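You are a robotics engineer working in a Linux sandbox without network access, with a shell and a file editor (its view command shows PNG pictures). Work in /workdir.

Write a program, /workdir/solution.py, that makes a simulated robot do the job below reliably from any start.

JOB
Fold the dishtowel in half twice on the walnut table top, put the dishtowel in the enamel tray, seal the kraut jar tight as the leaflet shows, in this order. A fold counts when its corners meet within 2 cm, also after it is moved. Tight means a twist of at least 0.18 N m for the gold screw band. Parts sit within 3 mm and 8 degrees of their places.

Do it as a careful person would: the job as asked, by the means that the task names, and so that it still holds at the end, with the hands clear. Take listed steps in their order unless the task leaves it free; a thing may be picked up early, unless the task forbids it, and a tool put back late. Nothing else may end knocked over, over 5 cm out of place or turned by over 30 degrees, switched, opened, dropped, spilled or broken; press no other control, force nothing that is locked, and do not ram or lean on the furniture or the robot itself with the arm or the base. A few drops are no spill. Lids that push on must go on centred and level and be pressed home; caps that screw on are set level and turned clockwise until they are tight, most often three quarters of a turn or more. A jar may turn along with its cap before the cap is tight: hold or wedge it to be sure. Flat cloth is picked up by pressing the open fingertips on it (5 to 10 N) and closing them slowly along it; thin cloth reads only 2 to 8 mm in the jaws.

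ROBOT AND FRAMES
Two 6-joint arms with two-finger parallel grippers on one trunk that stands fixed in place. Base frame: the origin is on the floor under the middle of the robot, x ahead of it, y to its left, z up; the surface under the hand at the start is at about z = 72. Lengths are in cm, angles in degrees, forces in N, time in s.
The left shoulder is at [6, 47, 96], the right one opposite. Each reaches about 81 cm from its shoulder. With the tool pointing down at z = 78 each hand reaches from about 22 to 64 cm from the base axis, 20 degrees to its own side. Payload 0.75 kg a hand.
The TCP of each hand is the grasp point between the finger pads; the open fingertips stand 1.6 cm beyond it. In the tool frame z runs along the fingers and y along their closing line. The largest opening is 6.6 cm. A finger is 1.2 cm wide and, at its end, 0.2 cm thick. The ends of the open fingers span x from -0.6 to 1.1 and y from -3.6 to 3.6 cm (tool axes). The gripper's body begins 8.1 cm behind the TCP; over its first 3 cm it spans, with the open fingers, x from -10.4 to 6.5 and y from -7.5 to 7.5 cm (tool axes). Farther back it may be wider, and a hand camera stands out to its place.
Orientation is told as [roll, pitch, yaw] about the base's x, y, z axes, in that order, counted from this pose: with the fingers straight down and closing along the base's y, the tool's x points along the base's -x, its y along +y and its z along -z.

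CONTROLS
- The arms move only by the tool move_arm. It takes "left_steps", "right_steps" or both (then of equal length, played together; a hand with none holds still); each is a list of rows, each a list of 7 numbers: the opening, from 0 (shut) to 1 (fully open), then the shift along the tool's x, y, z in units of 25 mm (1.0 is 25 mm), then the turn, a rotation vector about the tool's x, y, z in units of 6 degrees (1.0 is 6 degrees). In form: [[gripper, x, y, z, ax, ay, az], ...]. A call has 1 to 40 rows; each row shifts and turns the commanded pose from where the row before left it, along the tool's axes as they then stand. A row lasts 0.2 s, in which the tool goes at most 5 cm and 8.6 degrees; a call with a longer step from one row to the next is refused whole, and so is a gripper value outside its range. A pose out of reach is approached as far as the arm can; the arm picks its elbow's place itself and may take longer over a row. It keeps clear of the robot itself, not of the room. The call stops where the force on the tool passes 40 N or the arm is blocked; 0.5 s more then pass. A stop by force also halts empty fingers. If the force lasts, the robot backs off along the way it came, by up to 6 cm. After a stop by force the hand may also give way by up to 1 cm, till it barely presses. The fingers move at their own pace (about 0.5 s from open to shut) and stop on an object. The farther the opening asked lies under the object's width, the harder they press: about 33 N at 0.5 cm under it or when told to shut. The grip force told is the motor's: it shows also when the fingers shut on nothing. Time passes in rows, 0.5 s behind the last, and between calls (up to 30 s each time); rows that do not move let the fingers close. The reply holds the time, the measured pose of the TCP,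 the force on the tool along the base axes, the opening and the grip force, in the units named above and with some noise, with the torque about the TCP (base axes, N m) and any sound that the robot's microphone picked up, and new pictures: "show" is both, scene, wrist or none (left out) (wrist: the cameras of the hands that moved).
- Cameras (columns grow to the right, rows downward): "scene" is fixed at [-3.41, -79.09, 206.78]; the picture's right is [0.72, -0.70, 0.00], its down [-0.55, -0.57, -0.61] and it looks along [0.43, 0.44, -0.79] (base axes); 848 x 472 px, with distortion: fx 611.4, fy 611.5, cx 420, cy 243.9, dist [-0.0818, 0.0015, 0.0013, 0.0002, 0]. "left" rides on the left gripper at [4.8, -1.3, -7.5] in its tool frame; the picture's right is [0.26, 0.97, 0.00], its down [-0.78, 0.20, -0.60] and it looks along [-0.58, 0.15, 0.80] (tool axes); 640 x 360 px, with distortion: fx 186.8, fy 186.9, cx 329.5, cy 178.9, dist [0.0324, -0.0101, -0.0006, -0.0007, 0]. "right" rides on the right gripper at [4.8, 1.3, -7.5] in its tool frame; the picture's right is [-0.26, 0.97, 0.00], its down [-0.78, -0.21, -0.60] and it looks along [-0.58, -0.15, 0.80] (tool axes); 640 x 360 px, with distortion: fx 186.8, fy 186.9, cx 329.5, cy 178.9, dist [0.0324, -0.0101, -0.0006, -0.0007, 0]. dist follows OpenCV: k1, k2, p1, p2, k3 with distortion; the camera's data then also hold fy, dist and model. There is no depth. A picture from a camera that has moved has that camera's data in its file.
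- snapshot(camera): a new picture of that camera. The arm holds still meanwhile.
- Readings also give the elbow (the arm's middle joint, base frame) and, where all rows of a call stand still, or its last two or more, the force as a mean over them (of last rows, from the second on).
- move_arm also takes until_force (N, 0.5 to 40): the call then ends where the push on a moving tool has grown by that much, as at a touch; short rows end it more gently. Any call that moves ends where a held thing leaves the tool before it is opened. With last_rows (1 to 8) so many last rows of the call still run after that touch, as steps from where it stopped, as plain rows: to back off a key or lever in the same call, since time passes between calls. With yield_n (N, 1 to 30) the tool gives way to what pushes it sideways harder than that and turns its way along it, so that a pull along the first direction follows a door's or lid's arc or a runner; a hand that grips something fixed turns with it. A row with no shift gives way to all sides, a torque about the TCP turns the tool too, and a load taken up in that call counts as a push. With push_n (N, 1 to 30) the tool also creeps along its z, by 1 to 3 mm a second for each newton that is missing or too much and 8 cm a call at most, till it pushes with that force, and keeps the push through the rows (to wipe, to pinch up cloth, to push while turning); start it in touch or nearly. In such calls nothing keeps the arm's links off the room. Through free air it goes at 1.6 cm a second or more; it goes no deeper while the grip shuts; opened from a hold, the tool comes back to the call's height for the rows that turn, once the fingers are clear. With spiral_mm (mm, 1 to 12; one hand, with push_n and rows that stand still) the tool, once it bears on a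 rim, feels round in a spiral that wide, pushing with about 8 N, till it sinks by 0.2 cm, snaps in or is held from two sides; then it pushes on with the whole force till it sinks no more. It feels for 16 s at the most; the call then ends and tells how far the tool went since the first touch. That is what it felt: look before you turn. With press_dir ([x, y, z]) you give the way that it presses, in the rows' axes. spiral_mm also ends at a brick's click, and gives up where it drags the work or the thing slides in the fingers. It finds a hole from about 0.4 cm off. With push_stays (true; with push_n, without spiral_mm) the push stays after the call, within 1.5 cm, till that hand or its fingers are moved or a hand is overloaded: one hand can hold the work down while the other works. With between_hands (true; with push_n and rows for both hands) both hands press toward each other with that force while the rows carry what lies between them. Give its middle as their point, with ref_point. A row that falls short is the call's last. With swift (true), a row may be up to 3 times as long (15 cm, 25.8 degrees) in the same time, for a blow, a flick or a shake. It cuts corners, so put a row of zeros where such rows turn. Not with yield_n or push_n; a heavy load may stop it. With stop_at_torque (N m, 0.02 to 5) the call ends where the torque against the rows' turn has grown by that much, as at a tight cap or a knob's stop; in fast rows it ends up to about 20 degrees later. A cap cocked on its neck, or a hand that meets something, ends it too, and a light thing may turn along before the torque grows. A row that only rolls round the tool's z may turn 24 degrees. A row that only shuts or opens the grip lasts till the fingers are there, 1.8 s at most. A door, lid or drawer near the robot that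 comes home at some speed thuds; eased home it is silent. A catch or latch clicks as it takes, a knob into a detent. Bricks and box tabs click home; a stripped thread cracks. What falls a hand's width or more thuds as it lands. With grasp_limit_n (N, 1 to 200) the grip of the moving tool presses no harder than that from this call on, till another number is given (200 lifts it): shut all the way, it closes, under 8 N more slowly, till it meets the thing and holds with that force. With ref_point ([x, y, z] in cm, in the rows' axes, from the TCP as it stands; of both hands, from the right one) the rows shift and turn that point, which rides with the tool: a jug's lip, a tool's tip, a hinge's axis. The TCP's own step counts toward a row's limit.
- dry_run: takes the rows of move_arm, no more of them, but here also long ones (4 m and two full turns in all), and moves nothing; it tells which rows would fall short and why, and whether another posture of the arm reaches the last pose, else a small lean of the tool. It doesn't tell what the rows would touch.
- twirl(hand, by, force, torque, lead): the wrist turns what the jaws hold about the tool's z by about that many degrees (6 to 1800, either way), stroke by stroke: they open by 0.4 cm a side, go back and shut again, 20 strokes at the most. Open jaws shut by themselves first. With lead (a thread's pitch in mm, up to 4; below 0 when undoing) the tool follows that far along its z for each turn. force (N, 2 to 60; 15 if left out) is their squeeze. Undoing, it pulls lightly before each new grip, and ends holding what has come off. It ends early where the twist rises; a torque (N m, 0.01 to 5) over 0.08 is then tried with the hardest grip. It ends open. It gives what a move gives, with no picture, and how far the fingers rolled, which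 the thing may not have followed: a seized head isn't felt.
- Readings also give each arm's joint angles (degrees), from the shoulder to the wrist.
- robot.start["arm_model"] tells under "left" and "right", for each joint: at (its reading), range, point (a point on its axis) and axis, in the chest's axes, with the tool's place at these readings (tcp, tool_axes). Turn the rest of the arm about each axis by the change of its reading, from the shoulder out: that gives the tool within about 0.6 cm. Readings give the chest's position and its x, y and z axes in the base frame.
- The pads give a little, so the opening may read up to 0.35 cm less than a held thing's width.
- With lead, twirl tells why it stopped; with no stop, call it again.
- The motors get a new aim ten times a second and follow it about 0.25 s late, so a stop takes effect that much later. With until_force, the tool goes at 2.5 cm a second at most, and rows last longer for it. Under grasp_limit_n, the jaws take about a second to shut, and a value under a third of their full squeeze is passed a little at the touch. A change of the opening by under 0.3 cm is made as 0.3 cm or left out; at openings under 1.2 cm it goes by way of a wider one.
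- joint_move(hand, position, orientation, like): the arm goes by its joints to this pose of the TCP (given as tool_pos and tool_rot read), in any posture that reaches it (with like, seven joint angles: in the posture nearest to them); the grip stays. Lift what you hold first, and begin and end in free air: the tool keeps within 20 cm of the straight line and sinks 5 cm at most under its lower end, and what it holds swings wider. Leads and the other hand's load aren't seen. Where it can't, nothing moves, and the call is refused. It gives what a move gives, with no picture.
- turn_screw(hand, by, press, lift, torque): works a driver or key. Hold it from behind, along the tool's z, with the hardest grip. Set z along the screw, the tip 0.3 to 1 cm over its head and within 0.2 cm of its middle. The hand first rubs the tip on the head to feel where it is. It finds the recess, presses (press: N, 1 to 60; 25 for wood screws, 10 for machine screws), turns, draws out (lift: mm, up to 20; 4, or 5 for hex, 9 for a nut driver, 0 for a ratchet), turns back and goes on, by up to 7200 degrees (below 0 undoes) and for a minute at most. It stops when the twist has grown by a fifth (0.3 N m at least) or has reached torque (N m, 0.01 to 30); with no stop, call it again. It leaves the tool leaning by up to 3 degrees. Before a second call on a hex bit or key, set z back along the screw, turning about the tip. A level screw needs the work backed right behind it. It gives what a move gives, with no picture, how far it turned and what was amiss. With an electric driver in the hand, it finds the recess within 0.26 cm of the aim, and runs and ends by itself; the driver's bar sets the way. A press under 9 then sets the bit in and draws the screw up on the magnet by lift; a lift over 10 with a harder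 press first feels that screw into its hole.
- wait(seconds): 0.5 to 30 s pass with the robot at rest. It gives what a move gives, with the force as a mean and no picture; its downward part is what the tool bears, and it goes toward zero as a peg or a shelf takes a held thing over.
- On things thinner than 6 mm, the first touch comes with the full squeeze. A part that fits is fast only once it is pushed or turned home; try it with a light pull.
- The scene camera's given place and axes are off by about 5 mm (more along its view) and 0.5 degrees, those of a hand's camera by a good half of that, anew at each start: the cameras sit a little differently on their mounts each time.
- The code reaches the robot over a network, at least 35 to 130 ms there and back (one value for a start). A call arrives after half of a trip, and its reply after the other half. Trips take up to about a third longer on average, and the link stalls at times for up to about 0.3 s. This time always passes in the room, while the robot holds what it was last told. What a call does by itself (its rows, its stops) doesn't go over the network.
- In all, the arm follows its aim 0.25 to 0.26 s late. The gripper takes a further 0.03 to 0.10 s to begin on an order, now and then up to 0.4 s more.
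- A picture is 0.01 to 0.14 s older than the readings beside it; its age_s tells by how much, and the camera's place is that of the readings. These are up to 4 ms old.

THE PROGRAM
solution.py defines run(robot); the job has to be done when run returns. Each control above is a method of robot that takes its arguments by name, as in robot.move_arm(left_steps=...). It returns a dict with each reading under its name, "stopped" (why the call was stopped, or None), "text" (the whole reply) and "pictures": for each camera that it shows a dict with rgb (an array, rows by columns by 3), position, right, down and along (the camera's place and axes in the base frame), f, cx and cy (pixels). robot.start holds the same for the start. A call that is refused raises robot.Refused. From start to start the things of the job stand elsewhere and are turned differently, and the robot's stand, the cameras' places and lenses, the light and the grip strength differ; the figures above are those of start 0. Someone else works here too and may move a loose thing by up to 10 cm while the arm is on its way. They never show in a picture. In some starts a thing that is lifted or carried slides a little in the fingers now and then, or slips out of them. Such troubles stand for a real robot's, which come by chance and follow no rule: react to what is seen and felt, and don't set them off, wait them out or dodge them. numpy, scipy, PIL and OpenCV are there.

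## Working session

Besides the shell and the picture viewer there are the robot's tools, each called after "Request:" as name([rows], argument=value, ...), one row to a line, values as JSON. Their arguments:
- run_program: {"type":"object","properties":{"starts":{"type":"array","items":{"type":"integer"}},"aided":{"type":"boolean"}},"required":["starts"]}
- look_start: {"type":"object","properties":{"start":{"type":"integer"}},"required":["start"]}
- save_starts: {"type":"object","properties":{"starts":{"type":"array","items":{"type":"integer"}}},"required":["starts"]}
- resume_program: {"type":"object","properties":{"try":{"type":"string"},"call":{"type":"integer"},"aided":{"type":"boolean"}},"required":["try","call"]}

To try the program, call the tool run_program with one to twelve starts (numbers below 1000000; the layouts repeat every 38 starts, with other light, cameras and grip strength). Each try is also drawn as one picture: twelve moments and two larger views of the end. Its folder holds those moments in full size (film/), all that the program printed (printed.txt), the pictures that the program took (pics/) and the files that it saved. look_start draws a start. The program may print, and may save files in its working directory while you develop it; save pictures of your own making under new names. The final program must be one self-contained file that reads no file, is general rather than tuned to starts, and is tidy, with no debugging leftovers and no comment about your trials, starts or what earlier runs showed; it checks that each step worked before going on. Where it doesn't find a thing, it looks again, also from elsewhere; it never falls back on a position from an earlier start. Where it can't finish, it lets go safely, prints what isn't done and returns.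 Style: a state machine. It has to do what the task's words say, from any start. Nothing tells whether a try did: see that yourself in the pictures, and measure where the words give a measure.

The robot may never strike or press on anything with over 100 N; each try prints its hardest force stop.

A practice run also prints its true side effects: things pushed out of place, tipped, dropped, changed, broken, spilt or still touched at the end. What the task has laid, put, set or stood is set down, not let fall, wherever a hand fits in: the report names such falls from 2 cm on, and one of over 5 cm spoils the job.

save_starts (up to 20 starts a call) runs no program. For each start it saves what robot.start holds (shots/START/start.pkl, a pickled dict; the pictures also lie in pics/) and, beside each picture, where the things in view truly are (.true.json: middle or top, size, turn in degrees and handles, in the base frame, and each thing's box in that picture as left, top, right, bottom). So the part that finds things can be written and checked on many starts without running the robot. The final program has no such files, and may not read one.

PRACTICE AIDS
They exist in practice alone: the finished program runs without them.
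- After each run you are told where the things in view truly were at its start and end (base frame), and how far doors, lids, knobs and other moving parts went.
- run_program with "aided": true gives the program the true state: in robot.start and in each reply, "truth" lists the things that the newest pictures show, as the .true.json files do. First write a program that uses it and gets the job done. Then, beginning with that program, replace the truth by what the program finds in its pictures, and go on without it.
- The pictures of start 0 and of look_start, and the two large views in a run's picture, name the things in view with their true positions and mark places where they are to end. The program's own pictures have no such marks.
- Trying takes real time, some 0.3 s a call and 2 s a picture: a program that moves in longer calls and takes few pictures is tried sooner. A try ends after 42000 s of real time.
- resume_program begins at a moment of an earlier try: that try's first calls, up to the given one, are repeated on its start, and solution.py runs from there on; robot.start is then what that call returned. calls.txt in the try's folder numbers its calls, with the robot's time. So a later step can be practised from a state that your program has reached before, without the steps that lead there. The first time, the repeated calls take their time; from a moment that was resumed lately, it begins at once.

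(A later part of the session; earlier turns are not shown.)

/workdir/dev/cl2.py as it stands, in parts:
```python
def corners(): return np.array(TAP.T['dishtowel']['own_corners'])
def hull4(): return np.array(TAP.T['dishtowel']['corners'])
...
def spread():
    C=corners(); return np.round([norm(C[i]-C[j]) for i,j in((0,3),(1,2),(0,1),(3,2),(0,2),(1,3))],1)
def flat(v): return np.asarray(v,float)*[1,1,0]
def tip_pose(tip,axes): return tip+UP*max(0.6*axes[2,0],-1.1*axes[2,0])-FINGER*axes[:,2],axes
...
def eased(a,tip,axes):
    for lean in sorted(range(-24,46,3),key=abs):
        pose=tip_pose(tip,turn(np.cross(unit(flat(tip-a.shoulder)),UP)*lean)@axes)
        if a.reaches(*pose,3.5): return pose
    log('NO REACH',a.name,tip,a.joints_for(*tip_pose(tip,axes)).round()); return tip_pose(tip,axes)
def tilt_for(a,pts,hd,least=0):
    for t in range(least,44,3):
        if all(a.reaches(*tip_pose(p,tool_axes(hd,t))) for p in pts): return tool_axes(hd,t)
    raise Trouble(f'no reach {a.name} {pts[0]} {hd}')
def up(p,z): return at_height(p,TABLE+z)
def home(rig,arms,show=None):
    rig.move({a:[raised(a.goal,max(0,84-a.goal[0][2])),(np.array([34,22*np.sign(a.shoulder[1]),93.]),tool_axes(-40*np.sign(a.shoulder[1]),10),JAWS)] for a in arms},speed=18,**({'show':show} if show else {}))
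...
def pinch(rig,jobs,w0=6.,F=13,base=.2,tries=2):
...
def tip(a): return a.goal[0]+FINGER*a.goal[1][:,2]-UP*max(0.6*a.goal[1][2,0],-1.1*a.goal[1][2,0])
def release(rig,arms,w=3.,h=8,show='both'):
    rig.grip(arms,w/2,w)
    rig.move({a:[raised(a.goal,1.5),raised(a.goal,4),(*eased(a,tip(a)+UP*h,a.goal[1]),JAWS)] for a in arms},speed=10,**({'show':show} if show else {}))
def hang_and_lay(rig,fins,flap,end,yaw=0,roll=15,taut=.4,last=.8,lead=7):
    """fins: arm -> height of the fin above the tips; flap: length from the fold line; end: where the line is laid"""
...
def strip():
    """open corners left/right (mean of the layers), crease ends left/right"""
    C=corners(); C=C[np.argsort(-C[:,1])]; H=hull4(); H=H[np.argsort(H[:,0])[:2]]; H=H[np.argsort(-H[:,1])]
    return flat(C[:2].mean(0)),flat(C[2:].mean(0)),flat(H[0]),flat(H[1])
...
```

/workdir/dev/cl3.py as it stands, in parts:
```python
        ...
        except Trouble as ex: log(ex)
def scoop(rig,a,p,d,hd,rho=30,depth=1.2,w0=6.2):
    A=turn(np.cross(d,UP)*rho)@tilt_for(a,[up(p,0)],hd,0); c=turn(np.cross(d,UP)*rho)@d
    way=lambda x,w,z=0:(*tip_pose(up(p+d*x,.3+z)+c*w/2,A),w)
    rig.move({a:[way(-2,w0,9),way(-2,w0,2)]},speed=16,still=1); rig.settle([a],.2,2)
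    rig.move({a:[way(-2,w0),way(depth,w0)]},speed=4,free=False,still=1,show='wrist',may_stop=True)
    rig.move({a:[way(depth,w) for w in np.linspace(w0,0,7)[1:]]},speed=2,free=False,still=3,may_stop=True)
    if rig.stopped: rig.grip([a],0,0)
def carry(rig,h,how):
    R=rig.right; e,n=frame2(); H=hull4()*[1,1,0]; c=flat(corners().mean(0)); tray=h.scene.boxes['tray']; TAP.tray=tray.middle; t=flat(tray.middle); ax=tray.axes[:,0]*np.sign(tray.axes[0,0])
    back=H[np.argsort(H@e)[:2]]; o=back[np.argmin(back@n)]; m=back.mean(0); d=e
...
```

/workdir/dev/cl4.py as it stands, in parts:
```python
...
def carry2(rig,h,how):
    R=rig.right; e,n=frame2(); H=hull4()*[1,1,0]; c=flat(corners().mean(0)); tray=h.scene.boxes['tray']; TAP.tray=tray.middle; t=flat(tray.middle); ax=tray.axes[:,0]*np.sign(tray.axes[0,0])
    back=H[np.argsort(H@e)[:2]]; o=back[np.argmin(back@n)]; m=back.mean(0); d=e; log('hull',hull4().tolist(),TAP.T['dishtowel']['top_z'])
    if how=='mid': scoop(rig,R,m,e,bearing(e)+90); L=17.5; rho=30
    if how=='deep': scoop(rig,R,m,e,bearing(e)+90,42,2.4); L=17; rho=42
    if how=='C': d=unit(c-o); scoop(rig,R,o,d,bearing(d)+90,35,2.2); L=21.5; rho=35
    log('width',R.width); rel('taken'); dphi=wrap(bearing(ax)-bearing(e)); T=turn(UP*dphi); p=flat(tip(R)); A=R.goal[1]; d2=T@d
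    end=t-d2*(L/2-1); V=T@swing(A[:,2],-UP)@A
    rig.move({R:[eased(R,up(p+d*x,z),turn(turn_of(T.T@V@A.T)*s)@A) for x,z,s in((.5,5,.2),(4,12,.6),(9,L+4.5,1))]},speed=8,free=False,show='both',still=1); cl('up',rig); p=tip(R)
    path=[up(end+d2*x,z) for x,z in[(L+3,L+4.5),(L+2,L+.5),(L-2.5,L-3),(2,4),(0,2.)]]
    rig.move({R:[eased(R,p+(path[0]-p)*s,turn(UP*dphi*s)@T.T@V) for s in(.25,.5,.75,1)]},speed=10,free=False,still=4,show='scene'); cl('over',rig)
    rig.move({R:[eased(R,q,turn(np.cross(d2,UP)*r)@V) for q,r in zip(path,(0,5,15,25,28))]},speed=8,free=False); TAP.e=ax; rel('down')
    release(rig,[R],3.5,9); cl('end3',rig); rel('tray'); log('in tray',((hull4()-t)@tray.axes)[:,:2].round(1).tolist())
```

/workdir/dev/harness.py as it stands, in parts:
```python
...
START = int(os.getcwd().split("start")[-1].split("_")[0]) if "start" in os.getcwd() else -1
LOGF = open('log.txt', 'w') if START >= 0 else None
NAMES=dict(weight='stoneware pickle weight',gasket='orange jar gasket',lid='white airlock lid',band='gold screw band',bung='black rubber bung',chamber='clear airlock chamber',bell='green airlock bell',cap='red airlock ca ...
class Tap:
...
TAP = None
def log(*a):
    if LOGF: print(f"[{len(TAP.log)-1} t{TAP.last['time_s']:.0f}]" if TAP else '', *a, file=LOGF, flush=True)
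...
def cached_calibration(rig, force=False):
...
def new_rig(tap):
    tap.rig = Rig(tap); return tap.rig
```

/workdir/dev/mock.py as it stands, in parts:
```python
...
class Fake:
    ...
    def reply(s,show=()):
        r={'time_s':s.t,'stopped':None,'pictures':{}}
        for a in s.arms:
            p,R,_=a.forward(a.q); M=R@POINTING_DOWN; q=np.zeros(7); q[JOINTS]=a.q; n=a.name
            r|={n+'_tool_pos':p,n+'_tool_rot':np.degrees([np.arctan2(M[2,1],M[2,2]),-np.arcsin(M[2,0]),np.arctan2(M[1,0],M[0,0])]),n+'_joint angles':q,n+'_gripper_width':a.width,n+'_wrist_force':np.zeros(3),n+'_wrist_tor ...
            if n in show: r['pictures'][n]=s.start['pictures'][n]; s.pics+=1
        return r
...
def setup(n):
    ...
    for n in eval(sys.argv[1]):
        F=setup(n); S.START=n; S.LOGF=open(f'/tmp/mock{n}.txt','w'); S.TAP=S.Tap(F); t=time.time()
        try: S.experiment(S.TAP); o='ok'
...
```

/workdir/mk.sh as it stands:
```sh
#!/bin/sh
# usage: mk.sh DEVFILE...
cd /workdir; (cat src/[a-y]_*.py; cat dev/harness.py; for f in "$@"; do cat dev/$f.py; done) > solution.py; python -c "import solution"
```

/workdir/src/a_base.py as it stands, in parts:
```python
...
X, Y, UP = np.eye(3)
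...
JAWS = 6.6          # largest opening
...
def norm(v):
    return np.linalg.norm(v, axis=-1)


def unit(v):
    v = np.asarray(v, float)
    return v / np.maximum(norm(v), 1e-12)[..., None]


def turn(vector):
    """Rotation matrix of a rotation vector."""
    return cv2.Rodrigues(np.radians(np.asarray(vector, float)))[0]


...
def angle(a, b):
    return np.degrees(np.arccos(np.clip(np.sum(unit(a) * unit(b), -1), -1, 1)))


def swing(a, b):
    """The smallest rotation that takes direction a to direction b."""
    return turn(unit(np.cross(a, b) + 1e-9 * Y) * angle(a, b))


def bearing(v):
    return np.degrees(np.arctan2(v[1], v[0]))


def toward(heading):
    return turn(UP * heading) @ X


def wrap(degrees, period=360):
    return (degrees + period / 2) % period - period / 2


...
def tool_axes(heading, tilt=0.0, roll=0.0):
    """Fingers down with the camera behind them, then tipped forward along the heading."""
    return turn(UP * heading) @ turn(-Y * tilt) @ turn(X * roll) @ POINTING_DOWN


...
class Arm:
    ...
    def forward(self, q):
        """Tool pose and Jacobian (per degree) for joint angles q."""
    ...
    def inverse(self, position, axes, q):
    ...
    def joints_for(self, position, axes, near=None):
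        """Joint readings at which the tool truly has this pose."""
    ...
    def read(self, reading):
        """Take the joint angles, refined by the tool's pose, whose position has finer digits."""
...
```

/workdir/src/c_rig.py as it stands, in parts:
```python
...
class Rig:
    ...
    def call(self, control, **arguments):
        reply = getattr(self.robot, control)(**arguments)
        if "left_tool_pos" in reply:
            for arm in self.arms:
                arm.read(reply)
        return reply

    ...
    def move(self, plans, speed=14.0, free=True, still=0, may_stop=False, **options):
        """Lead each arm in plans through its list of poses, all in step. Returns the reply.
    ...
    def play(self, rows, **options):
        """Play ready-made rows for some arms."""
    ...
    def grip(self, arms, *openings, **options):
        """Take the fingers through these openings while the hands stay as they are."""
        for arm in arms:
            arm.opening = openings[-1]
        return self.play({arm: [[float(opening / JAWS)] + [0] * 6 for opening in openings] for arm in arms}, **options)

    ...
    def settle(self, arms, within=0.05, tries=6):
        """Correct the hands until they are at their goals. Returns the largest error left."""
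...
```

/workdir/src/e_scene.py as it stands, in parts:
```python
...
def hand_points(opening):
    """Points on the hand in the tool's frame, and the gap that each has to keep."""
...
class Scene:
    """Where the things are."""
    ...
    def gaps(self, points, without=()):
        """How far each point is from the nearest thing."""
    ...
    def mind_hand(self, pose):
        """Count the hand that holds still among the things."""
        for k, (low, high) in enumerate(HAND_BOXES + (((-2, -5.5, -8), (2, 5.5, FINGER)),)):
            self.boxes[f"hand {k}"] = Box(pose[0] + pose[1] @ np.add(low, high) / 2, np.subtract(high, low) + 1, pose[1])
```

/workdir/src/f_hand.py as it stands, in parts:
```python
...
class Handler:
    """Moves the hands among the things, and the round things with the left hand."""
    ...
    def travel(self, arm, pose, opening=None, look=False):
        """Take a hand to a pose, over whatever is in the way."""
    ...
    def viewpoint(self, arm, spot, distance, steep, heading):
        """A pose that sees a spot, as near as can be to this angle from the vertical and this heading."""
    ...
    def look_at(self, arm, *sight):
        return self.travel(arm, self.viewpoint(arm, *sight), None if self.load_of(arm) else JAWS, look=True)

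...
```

```bash
cd /workdir && cat > dev/cl5.py <<'E'
DIAG=53.4
def cframe(m,k): return np.array([m,np.cross(k,m),k]).T
def fold_one(rig,E):
    L,R=rig.arms; C=corners(); c=flat(C.mean(0)); v=unit(flat(C[0]-C[1]+C[3]-C[2])); u=np.cross(v,UP)
    jobs={a:(c+v*s*15.1,tilt_for(a,[up(c+v*s*15.1,0)],bearing(u)-90*s)) for a,s in((L,1),(R,-1))}
    pinch(rig,jobs); hang_and_lay(rig,{a:3 for a in jobs},14.9,np.array([max(30.5,E+3.5),min(c[1],-3) if c[1]>-8 else c[1],0]),lead=7)
    release(rig,rig.arms,show=None); cl('end1',rig); log(spread())
def drape(rig,a,K,d,s,end,h,incl,lead,roll0,last=1.,eta=.65,pre=False):
    """K: tool axes in the cloth frame (m, ., k); d: drag direction; s: side of the open edge; poses of hang and lay"""
    w=np.cross(UP,d)*s; sa,ca=np.sin(np.radians(DIAG)),np.cos(np.radians(DIAG))
    def at(x,z,psi,f,inc):
        g=-np.cos(np.radians(psi))*UP-np.sin(np.radians(psi))*d; si,ci=np.sin(np.radians(90-inc)),np.cos(np.radians(90-inc))
        m=ci*g+si*w; k=si*g-ci*w; low=unit(-UP+m*m[2]); k=turn(np.cross(k,low)/max(norm(np.cross(k,low)),1e-6)*angle(k,low)*f)@k
        A=cframe(m,k)@K
        return eased(a,up(end+d*x,z),A)
    hang=at(-h-lead,h+2.5,-roll0,0,incl); B=90-DIAG
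    way=[at(-h-lead*.7,h-.5,-roll0,0,incl),at(-h+4.5-lead*.3,h-5.5,-roll0*.5,0,incl),at(-10,10.5,10,0,incl),at(-4,5,40,.2,(incl+B)/2),at(-1,2.3,75,.55,B),at(0,last,90,eta,B)]
    return hang,way
def hanging(rig,a,d,s,tag):
    w=np.cross(UP,d)*s; C=corners()-tip(a); log(tag,'HANG',' '.join(f"c{i}(w{C[i]@w:+.1f},d{C[i]@d:+.1f},z{C[i][2]:+.1f})" for i in(0,3,1,2)),'max',spread().max())
def set_e(d,s): TAP.e=turn(UP*s*(90-DIAG))@-d; TAP.s=s
def frame2(): return TAP.e,np.cross(UP,TAP.e)*TAP.s*-1 if False else -np.cross(UP,TAP.e)*TAP.s
def watch(rig,h,spot):
    L=rig.left
    pose=h.viewpoint(L,spot,30,70,bearing(spot-L.shoulder)); h.travel(L,pose,JAWS)
def o_fold(rig,h,inset,t0,cycles,end,dd):
    L,R=rig.arms; l,r,_,_=strip(); v=unit(l-r); u=np.cross(v,UP); p=(l+r)/2-u*(14.4-inset); A0=tool_axes(bearing(u),t0)
    home(rig,[L]); pinch(rig,{R:(p,A0)},6.3,12,.4); log('O width',R.width,hull4().tolist()); K=cframe(u,-UP).T@A0; d=toward(dd); s=1; hh=23.; inc0=cycles[0][0]
    def lifted(z,x,y,inc): inc=np.radians(inc); return eased(R,up(p+u*x+v*y,z),cframe(u*np.cos(inc)-UP*np.sin(inc),-UP*np.cos(inc)-u*np.sin(inc))@K)
    rig.move({R:[lifted(4,0,0,min(8,inc0)),lifted(10,1,0,min(30,inc0)),lifted(17,3,-1,inc0),lifted(26,3,-4,inc0)]},speed=7,free=False,still=2,show='scene'); hanging(rig,R,-Y,1,'lifted')
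    rig.move({L:[(np.array([30,20,99.]),tool_axes(-55,25))]},speed=18)
    for k,(inc,lead,roll0,shake) in enumerate(cycles):
        hang,way=drape(rig,R,K,d,s,end,hh,inc,lead,roll0)
        if k: rig.move({R:way[::-1][1:]},speed=12,free=False)
        rig.move({R:[hang]},speed=10,free=False,still=2)
        if shake: rig.play({R:[[0]+(R.command[1].T@UP*z/2.5).tolist()+[0,0,0] for z in(3.5,-3.5,3.5,-3.5,0,0)]})
        rig.move({R:[hang],L:[L.goal]},free=False,still=2,show='both' if k<2 else 'scene'); hanging(rig,R,d,s,f'cycle {k} {cycles[k]}')
        rig.move({R:way},speed=8,free=False,show='scene'); set_e(d,s); rel('laid')
    release(rig,[R],3,9); rel('released'); log(hull4().tolist())
def c_carry(rig,h,end,dd,depth):
    R=rig.right; e,n=frame2(); H=hull4()*[1,1,0]; c=flat(corners().mean(0)); o=H[norm(H-c).argmax()]; g=unit(c-o); d=toward(dd); hh=23.
    scoop(rig,R,o,g,bearing(g)-90 if abs(wrap(bearing(g)-90))<60 else bearing(g)+90,35,depth); log('C width',R.width); rel('taken')
    A=R.goal[1]; V=swing(A[:,2],-UP)@A; T=turn(UP*wrap(bearing(-d)-bearing(g))); p=flat(tip(R)); at=lambda x,z,r:eased(R,up(end+d*x,z),turn(np.cross(-d,UP)*r)@T@V)
    rig.move({R:[eased(R,up(p+g*x,z),turn(np.cross(g,UP)*r)@V) for x,z,r in((1,4,30),(9,12,15),(17,22,15))]+[at(-hh-2,hh+2.5,25)]},speed=10,free=False,still=3,show='scene'); hanging(rig,R,d,1,'C')
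    rig.move({R:[at(-hh-1.4,hh-.5,25),at(-hh+4,hh-5.5,15),at(-10,10.5,10),at(-4,5,20),at(-1,2.3,30),at(0,1,33)]},speed=8,free=False); set_e(d,1); rel('C laid')
    release(rig,[R],3,9); rel('C released')
def corner_carry(rig,h,inset,F):
    R=rig.right; e,n=frame2(); C=corners(); c=flat(C.mean(0)); p=c-n*inset-e*1.8; hd=bearing(e)
    pinch(rig,{R:(p,tilt_for(R,[up(p,0)],hd))},6.3,F,.6); A=R.goal[1]; log('corner width',R.width); rel('pinched')
    rig.move({R:[eased(R,up(p-(e+n)*1.5,7),A)]},speed=6,free=False,still=1,show='both'); rel('up7')
    rig.move({R:[eased(R,up(p,2.5),A),eased(R,up(p+(e+n)*.7,.7),A)]},speed=6,free=False); release(rig,[R],6,9); rel('down')
E
cat > dev/x11.py <<'E'
cyA=[(53,2,25,0),(53,2,25,1),(35,2,25,0),(53,0,25,0)]; cyB=[(28,2,25,0),(28,2,25,1),(53,2,25,0),(65,2,25,0)]; cyC=[(42,2,25,1),(42,2,25,0),(60,2,25,1),(42,2,25,0)]
PLAN={3:(2.3,28,cyA,'C',2.2),4:(1.3,28,cyA,'K',2.6),5:(2.3,28,cyB,'K',2.6),6:(1.3,28,cyB,'C',1.2),13:(.8,28,cyA,'C',2.2),14:(2.3,28,cyC,'K',5),0:(1.3,36,cyC,'C',1.2),7:(.8,28,cyC,'K',2.6),
      8:(3.5,30,cyA,'C',2.2),11:(1.6,28,cyC,'C',1.7),2:(1.6,28,cyA,'K',5),15:(2.3,38,cyA,'C',1.7)}
def experiment(tap):
    rig=new_rig(tap); scene,_=cached_calibration(rig); h=Handler(rig,scene); L,R=rig.arms; rig.call('snapshot',camera='scene')
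    inset,t0,cycles,tr,par=PLAN[START]; E=tap.T[NAMES['table']]['top'][0]-34.5; log(PLAN[START],E)
    fold_one(rig,E); end=np.array([max(31,E+3.5),-17 if E<29 else -20,0.])
    o_fold(rig,h,inset,t0,cycles,end,-135)
    if tr=='C': c_carry(rig,h,end,-135,par)
    else: corner_carry(rig,h,par,12)
    h.look_at(R,up(corners().mean(0)-(TAP.e+frame2()[1])*5,0),20,15,60)
E
cat > dev/mockd.py <<'E'
import sys; sys.argv,arg=sys.argv[:1],sys.argv[1]
from mock import *
def move_arm(s,show=None,**k):
    moved=[a for a in s.arms if a.name+'_steps' in k]; n=len(k[moved[0].name+'_steps'])
    for i in range(n):
        for a in moved:
            row=k[a.name+'_steps'][i]; p,R=a.command; a.command=p+R@np.array(row[1:4])*2.5,R@turn(np.array(row[4:])*6); q=a.inverse(*a.command,a.q); a.q=q; a.width=max(row[0]*JAWS,.3)
            if np.any(q<a.limits[:,0])or np.any(q>a.limits[:,1]) or norm(a.forward(q)[0]-a.command[0])>.1: s.bad.append((len(S.TAP.log),a.name,q.round(),a.command[0].round()))
            P=hand_points(1.)[0]; P=P[P[:,2]<-6]@a.command[1].T+a.command[0]; low=P[P[:,2]<83]
            if len(low) and low[:,0].min()<s.near[0]: s.near=(float(low[:,0].min().round(1)),len(S.TAP.log))
            if P[:,2].min()<s.low[0]: s.low=(float(P[:,2].min().round(1)),len(S.TAP.log))
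        sc=Scene(); sc.boxes={}; sc.mind_hand(s.arms[0].command); P=hand_points(1.)[0]@s.arms[1].command[1].T+s.arms[1].command[0]; g=sc.gaps(P).min()+1.5
        if g<s.minroom[0]: s.minroom=(float(round(g,1)),len(S.TAP.log))
    for a in moved: b=getattr(S.TAP.rig,a.name); a.q=b.joints_for(*b.goal,a.q)
    s.t+=.2*n+.6; r=s.reply([a.name for a in moved] if show else ()); return r
Fake.move_arm=move_arm
def setT(C,H): t=S.TAP.T['dishtowel']; t['own_corners']=np.array(C).tolist(); t['corners']=np.array(H).tolist()
def cl(tag,rig):
    L,R=rig.arms; m=(S.tip(L)+S.tip(R))/2; P=lambda *xy:[[m[0]+x,m[1]+y,72.1] for x,y in xy]
    if tag=='end1': setT(P((12.5,20),(12.5,-20),(12.5,-20),(12.5,20)),P((12.5,20),(12.5,-20),(-1.9,-20),(-1.9,20)))
    S.log(tag,[a.pose[0].round() for a in rig.arms])
def rel(tag):
    if 'laid' in tag:
        e,n=S.frame2(); o=S.up(S.tip(S.TAP.rig.right),.1)-e*2-n*1.5; setT([o+e*20+n*14.5]*4,[o,o+e*20,o+e*20+n*14.5,o+n*14.5])
    S.log(tag,S.TAP.rig.right.pose[0].round(),angle(S.TAP.rig.right.pose[1][:,2],-UP).round())
S.cl=cl; S.rel=rel
for n in eval(arg):
    F=setup(n); S.START=n; S.LOGF=open(f'/tmp/mock{n}.txt','w'); S.TAP=S.Tap(F); F.near=F.low=(99,)
    try: S.experiment(S.TAP); o='ok'
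    except Exception as e: S.log(traceback.format_exc()); o=repr(e)
    S.LOGF.close(); L=open(f'/tmp/mock{n}.txt').read()
    print(n,o,'t%.0f'%F.t,'gap',F.minroom,'near',F.near,'low',F.low,'bad',len(F.bad),F.bad[:1],'noreach',L.count('NO REACH'),flush=True)
E
./mk.sh cl2 cl3 cl4 cl5 x11 && cd dev && OMP_NUM_THREADS=1 python mockd.py "[3,0,8,13,15,5]"; cat /tmp/mock3.txt | cut -c1-200
```

```text
3 ok t133 gap (9,) near (17.6, 36) low (74.6, 13) bad 76 [(18, 'right', array([ 40.,  60.,  19.,  18., 126.,  94.]), array([ 41., -11.,  94.]))] noreach 12
0 ok t139 gap (8.9, 2) near (17.7, 21) low (73.5, 14) bad 333 [(18, 'right', array([ 43.,  59.,  18.,   4., 127.,  90.]), array([ 42., -12.,  95.]))] noreach 16
8 ok t131 gap (9,) near (17.6, 36) low (74.6, 34) bad 71 [(20, 'right', array([  56.,   26.,  133., -112.,   12.,  185.]), array([ 30., -17.,  75.]))] noreach 12
13 ok t133 gap (9,) near (17.3, 13) low (74.8, 13) bad 70 [(20, 'right', array([  55.,   26.,  132., -113.,    9.,  184.]), array([ 30., -17.,  75.]))] noreach 12
15 ok t131 gap (9,) near (19.7, 36) low (73.5, 14) bad 157 [(22, 'right', array([ 41.,  58.,  19.,  10., 127.,  90.]), array([ 42., -12.,  96.]))] noreach 12
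5 ok t124 gap (9,) near (18.3, 20) low (74.6, 13) bad 265 [(18, 'right', array([ 48.,  60.,  15.,   1., 127.,  88.]), array([39., -9., 95.]))] noreach 12
[1 t0] (2.3, 28, [(53, 2, 25, 0), (53, 2, 25, 1), (35, 2, 25, 0), (53, 0, 25, 0)], 'C', 2.2) 24.5
[7 t15] high [array([50., 13., 88.]), array([ 50., -19.,  88.])]
[8 t19] laid [array([30., 13., 74.]), array([ 30., -19.,  74.])]
[10 t22] end1 [array([30., 13., 82.]), array([ 30., -19.,  82.])]
[10 t22] [ 0.  0. 40. 40. 40. 40.]
[15 t34] O width 0.3 [[43.0, 17.0, 72.1], [43.0, -23.0, 72.1], [28.6, -23.0, 72.1], [28.6, 17.0, 72.1]]
[16 t39] lifted HANG c0(w+9.1,d-24.0,z-25.9) c3(w+9.1,d-24.0,z-25.9) c1(w+9.1,d+16.0,z-25.9) c2(w+9.1,d+16.0,z-25.9) max 40.0
[17 t41] NO REACH right [48.68  0.68 97.5 ] [ 41.  69.  -0.  21. 133.  99.]
[17 t41] NO REACH right [48.25  0.25 94.5 ] [ 40.  71.  -0.  22. 132.  99.]
[17 t41] NO REACH right [ 31. -17.  73.] [  58.   30.  140. -152.   31.  225.]
[19 t45] cycle 0 (53, 2, 25, 0) HANG c0(w-15.6,d-7.5,z-25.4) c3(w-15.6,d-7.5,z-25.4) c1(w+12.7,d+20.8,z-25.4) c2(w+12.7,d+20.8,z-25.4) max 40.0
[20 t53] laid [ 30. -18.  75.] 41.0
[20 t53] NO REACH right [48.68  0.68 97.5 ] [ 41.  69.  -0.  21. 133.  99.]
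[20 t53] NO REACH right [48.25  0.25 94.5 ] [ 40.  71.  -0.  22. 132.  99.]
[20 t53] NO REACH right [ 31. -17.  73.] [  58.   30.  140. -152.   31.  225.]
[24 t63] cycle 1 (53, 2, 25, 1) HANG c0(w-0.3,d+2.8,z-25.4) c3(w-0.3,d+2.8,z-25.4) c1(w-0.3,d+2.8,z-25.4) c2(w-0.3,d+2.8,z-25.4) max 0.0
[25 t71] laid [ 30. -18.  75.] 41.0
[25 t71] NO REACH right [48.68  0.68 97.5 ] [ 46.  68.  -0.   6. 135.  95.]
[25 t71] NO REACH right [48.25  0.25 94.5 ] [ 46.  70.  -0.   7. 133.  95.]
[25 t71] NO REACH right [ 31. -17.  73.] [  58.   30.  140. -152.   31.  225.]
[28 t79] cycle 2 (35, 2, 25, 0) HANG c0(w-0.3,d+2.8,z-25.4) c3(w-0.3,d+2.8,z-25.4) c1(w-0.3,d+2.8,z-25.4) c2(w-0.3,d+2.8,z-25.4) max 0.0
[29 t86] laid [ 30. -18.  75.] 41.0
[29 t86] NO REACH right [47.26 -0.74 97.5 ] [ 40.  69.   0.  22. 134. 100.]
[29 t86] NO REACH right [47.26 -0.74 94.5 ] [ 40.  71.   0.  22. 132. 100.]
[29 t86] NO REACH right [ 31. -17.  73.] [  58.   30.  140. -152.   31.  225.]
[32 t95] cycle 3 (53, 0, 25, 0) HANG c0(w-0.3,d+0.8,z-25.4) c3(w-0.3,d+0.8,z-25.4) c1(w-0.3,d+0.8,z-25.4) c2(w-0.3,d+0.8,z-25.4) max 0.0
[33 t102] laid [ 30. -18.  75.] 41.0
[35 t105] released [ 30. -17.  84.] 27.0
[35 t105] [[29.223925443430694, -18.75942012308236, 72.1], [32.145586014678926, 1.0260265361774081, 72.1], [46.49003484264226, -1.092177377977559, 72.1], [43.56837427139403, -20.87762403723733, 72.1]]
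[38 t114] C width 0.3
[38 t114] taken [ 30. -18.  74.] 35.0
[39 t120] C HANG c0(w-0.3,d+2.8,z-25.4) c3(w-0.3,d+2.8,z-25.4) c1(w-0.3,d+2.8,z-25.4) c2(w-0.3,d+2.8,z-25.4) max 0.0
[40 t125] C laid [ 31. -17.  75.] 12.0
[42 t128] C released [ 31. -17.  84.] 12.0
```

```bash
cd /workdir && python - <<'E'
import re
s=open('dev/cl5.py').read()
s=s.replace("hang=at(-h-lead,h+2.5,-roll0,0,incl)","hang=at(-h-lead,h+2.5,roll0,0,incl)").replace("at(-h-lead*.7,h-.5,-roll0,0,incl),at(-h+4.5-lead*.3,h-5.5,-roll0*.5,0,incl),at(-10,10.5,10,0,incl),at(-4,5,40,.2,(incl+B)/2),at(-1,2.3,75,.55,B)","at(-h-lead*.7,h-.5,roll0,0,incl),at(-h+4.5-lead*.3,h-5.5,roll0*.7,0,incl),at(-10,10.5,20,0,incl),at(-4,5,40,.35,(incl+90-B)/2),at(-1,2.3,70,.65,90-B)").replace("at(0,last,90,eta,B)","at(0,last,90,eta,90-B)").replace("eta=.65","eta=.78")
open('dev/cl5.py','w').write(s)
E
grep -n "si,ci" dev/cl5.py | cut -c1-250; sed -i 's/end=np.array(\[max(31,E+3.5),-17 if E<29 else -20,0.\])/end=np.array([max(32,E+3.5),-16 if E<29 else -18,0.])/' dev/x11.py
./mk.sh cl2 cl3 cl4 cl5 x11 && cd dev && OMP_NUM_THREADS=1 python mockd.py "[3,0,8,13,15,5]"; cat /tmp/mock3.txt | cut -c1-200 | grep -v HANG
```

```text
12:        g=-np.cos(np.radians(psi))*UP-np.sin(np.radians(psi))*d; si,ci=np.sin(np.radians(90-inc)),np.cos(np.radians(90-inc))
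3 ok t127 gap (9,) near (18.7, 36) low (74.6, 13) bad 32 [(36, 'right', array([ 52.,   4., 140., -84.,   4., 180.]), array([ 30., -18.,  85.]))] noreach 0
0 ok t127 gap (8.9, 2) near (19.3, 14) low (73.5, 14) bad 32 [(37, 'right', array([  48.,    3.,  141., -109.,    1.,  201.]), array([ 31., -20.,  85.]))] noreach 0
8 ok t126 gap (9,) near (18.7, 36) low (74.9, 14) bad 32 [(36, 'right', array([ 52.,   4., 140., -84.,   4., 180.]), array([ 30., -18.,  85.]))] noreach 0
13 ok t126 gap (9,) near (17.3, 13) low (74.8, 13) bad 32 [(36, 'right', array([ 52.,   4., 140., -85.,   4., 180.]), array([ 30., -18.,  85.]))] noreach 0
15 ok t131 gap (9,) near (19.7, 36) low (73.5, 14) bad 56 [(20, 'right', array([  52.,   26.,  133., -130.,   11.,  182.]), array([ 32., -18.,  75.]))] noreach 4
5 ok t116 gap (9,) near (18.8, 14) low (74.6, 13) bad 0 [] noreach 0
[1 t0] (2.3, 28, [(53, 2, 25, 0), (53, 2, 25, 1), (35, 2, 25, 0), (53, 0, 25, 0)], 'C', 2.2) 24.5
[7 t15] high [array([50., 13., 88.]), array([ 50., -19.,  88.])]
[8 t19] laid [array([30., 13., 74.]), array([ 30., -19.,  74.])]
[10 t22] end1 [array([30., 13., 82.]), array([ 30., -19.,  82.])]
[10 t22] [ 0.  0. 40. 40. 40. 40.]
[15 t34] O width 0.3 [[43.0, 17.0, 72.1], [43.0, -23.0, 72.1], [28.6, -23.0, 72.1], [28.6, 17.0, 72.1]]
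[20 t52] laid [ 32. -16.  75.] 13.0
[25 t67] laid [ 32. -16.  75.] 13.0
[29 t81] laid [ 32. -16.  75.] 13.0
[33 t95] laid [ 32. -16.  75.] 13.0
[35 t98] released [ 32. -16.  84.] 13.0
[35 t98] [[30.223925443430694, -17.75942012308236, 72.1], [33.145586014678926, 2.026026536177408, 72.1], [47.49003484264226, -0.09217737797755898, 72.1], [44.56837427139403, -19.87762403723733, 72.1]]
[38 t107] C width 0.3
[38 t107] taken [ 31. -17.  74.] 35.0
[40 t119] C laid [ 32. -16.  75.] 12.0
[42 t121] C released [ 32. -16.  84.] 12.0
```

```bash
cd /workdir && python - <<'E'
s=open('dev/cl5.py').read()
s=s.replace("(incl+90-B)/2","(incl+B)/2").replace(".65,90-B)",".65,B)").replace("eta,90-B)","eta,B)")
s+='''
def scoop(rig,a,p,d,hd,rho=30,depth=1.2,w0=6.2):
    A0=tilt_for(a,[up(p,0)],hd,0); A=turn(np.cross(d,UP)*rho)@A0; c=turn(np.cross(d,UP)*rho)@d
    way=lambda x,w,z=0:(*tip_pose(up(p+d*x,.3+z)+c*w/2,A),w)
    rig.move({a:[(*tip_pose(up(p,6),turn(np.cross(d,UP)*rho*.6)@A0),w0),way(-1.5,w0,1.5)]},speed=16,still=1); rig.settle([a],.2,2)
    rig.move({a:[way(-1.5,w0),way(depth,w0)]},speed=4,free=False,still=1,show='wrist',may_stop=True)
    rig.move({a:[way(depth,w) for w in np.linspace(w0,0,7)[1:]]},speed=2,free=False,still=3,may_stop=True)
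    if rig.stopped: rig.grip([a],0,0)
'''
open('dev/cl5.py','w').write(s)
s=open('dev/x11.py').read()
s=s.replace(s.split('\n')[0],"cyA=[(37,2,25,0),(37,2,25,1),(25,2,25,0),(37,0,25,0)]; cyB=[(22,2,25,0),(22,2,25,1),(37,2,25,0),(52,2,25,0)]; cyC=[(48,2,25,1),(48,2,25,0),(37,2,25,1),(37,2,25,0)]")
s=s.replace("max(32,E+3.5),-16 if E<29 else -18,0.","max(33,E+4.5),-14 if E<29 else -17,0.").replace("(1.3,36,cyC","(1.3,30,cyC").replace("(2.3,38,cyA","(2.3,30,cyA").replace("max(30.5","max(31")
open('dev/x11.py','w').write(s)
E
sed -i 's/max(30.5,E+3.5)/max(31,E+3.5)/' dev/cl5.py; ./mk.sh cl2 cl3 cl4 cl5 x11 && cd dev && OMP_NUM_THREADS=1 python mockd.py "[3,0,8,13,15,5,4,6,7,11,2,14]"; cat /tmp/mock3.txt | cut -c1-200 | grep -v HANG
```

```text
3 ok t123 gap (9,) near (19.3, 14) low (74.6, 14) bad 28 [(36, 'right', array([  53.,   22.,  132., -133.,    5.,  229.]), array([ 31., -16.,  77.]))] noreach 0
0 ok t126 gap (8.9, 2) near (20.0, 14) low (74.4, 14) bad 0 [] noreach 0
8 ok t122 gap (9,) near (19.7, 36) low (74.8, 13) bad 28 [(36, 'right', array([  53.,   22.,  132., -133.,    5.,  229.]), array([ 31., -16.,  77.]))] noreach 0
13 ok t122 gap (9,) near (17.8, 13) low (74.8, 14) bad 28 [(36, 'right', array([  53.,   22.,  132., -133.,    5.,  229.]), array([ 31., -16.,  77.]))] noreach 0
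15 ok t125 gap (9,) near (20.7, 36) low (74.7, 13) bad 0 [] noreach 0
5 ok t115 gap (9,) near (19.3, 14) low (74.6, 14) bad 0 [] noreach 0
4 ok t114 gap (9,) near (18.3, 14) low (74.6, 13) bad 0 [] noreach 0
6 ok t123 gap (9,) near (18.3, 13) low (74.8, 13) bad 27 [(36, 'right', array([  53.,   22.,  132., -133.,    5.,  229.]), array([ 31., -16.,  77.]))] noreach 0
7 ok t117 gap (9,) near (17.8, 14) low (74.6, 13) bad 0 [] noreach 0
11 ok t125 gap (9,) near (18.6, 14) low (74.8, 14) bad 28 [(37, 'right', array([  53.,   22.,  132., -133.,    5.,  229.]), array([ 31., -16.,  77.]))] noreach 0
2 ok t115 gap (9,) near (18.6, 13) low (75.1, 14) bad 0 [] noreach 0
14 ok t117 gap (9,) near (19.3, 14) low (74.6, 14) bad 0 [] noreach 0
[1 t0] (2.3, 28, [(37, 2, 25, 0), (37, 2, 25, 1), (25, 2, 25, 0), (37, 0, 25, 0)], 'C', 2.2) 24.5
[7 t15] high [array([50., 13., 88.]), array([ 50., -19.,  88.])]
[8 t19] laid [array([31., 13., 74.]), array([ 31., -19.,  74.])]
[10 t22] end1 [array([31., 13., 82.]), array([ 31., -19.,  82.])]
[10 t22] [ 0.  0. 40. 40. 40. 40.]
[15 t34] O width 0.3 [[43.5, 17.0, 72.1], [43.5, -23.0, 72.1], [29.1, -23.0, 72.1], [29.1, 17.0, 72.1]]
[20 t52] laid [ 32. -14.  75.] 31.0
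[25 t67] laid [ 32. -14.  75.] 31.0
[29 t80] laid [ 32. -14.  75.] 31.0
[33 t94] laid [ 32. -14.  75.] 31.0
[35 t96] released [ 32. -14.  84.] 31.0
[35 t96] [[31.223925443430694, -15.759420123082359, 72.1], [34.145586014678926, 4.02602653617741, 72.1], [48.49003484264226, 1.9078226220224428, 72.1], [45.56837427139403, -17.877624037237325, 72.1]]
[38 t105] C width 0.3
[38 t105] taken [ 32. -15.  74.] 35.0
[40 t116] C laid [ 33. -14.  75.] 15.0
[42 t119] C released [ 33. -14.  84.] 15.0
```

```bash
cd /workdir && sed -i 's/bearing(g)+90,35,depth)/bearing(g)+90,24,depth)/; s/((1,4,30),(9,12,15)/((1,4,20),(9,12,15)/' dev/cl5.py && sed -i 's/13:(.8,28/13:(.8,22/; s/7:(.8,28/7:(.8,22/; s/4:(1.3,28/4:(1.3,25/; s/6:(1.3,28/6:(1.3,25/' dev/x11.py && ./mk.sh cl2 cl3 cl4 cl5 x11 && cd dev && OMP_NUM_THREADS=1 python mockd.py "[3,8,13,6,7,11]"
```

```text
3 ok t123 gap (9,) near (19.3, 14) low (74.6, 14) bad 0 [] noreach 0
8 ok t122 gap (9,) near (20.2, 14) low (74.8, 13) bad 0 [] noreach 0
13 ok t123 gap (9,) near (18.7, 14) low (75.7, 14) bad 0 [] noreach 0
6 ok t122 gap (9,) near (18.7, 13) low (75.3, 14) bad 0 [] noreach 0
7 ok t117 gap (9,) near (18.7, 14) low (75.5, 13) bad 0 [] noreach 0
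11 ok t124 gap (9,) near (18.6, 14) low (74.8, 14) bad 0 [] noreach 0
```

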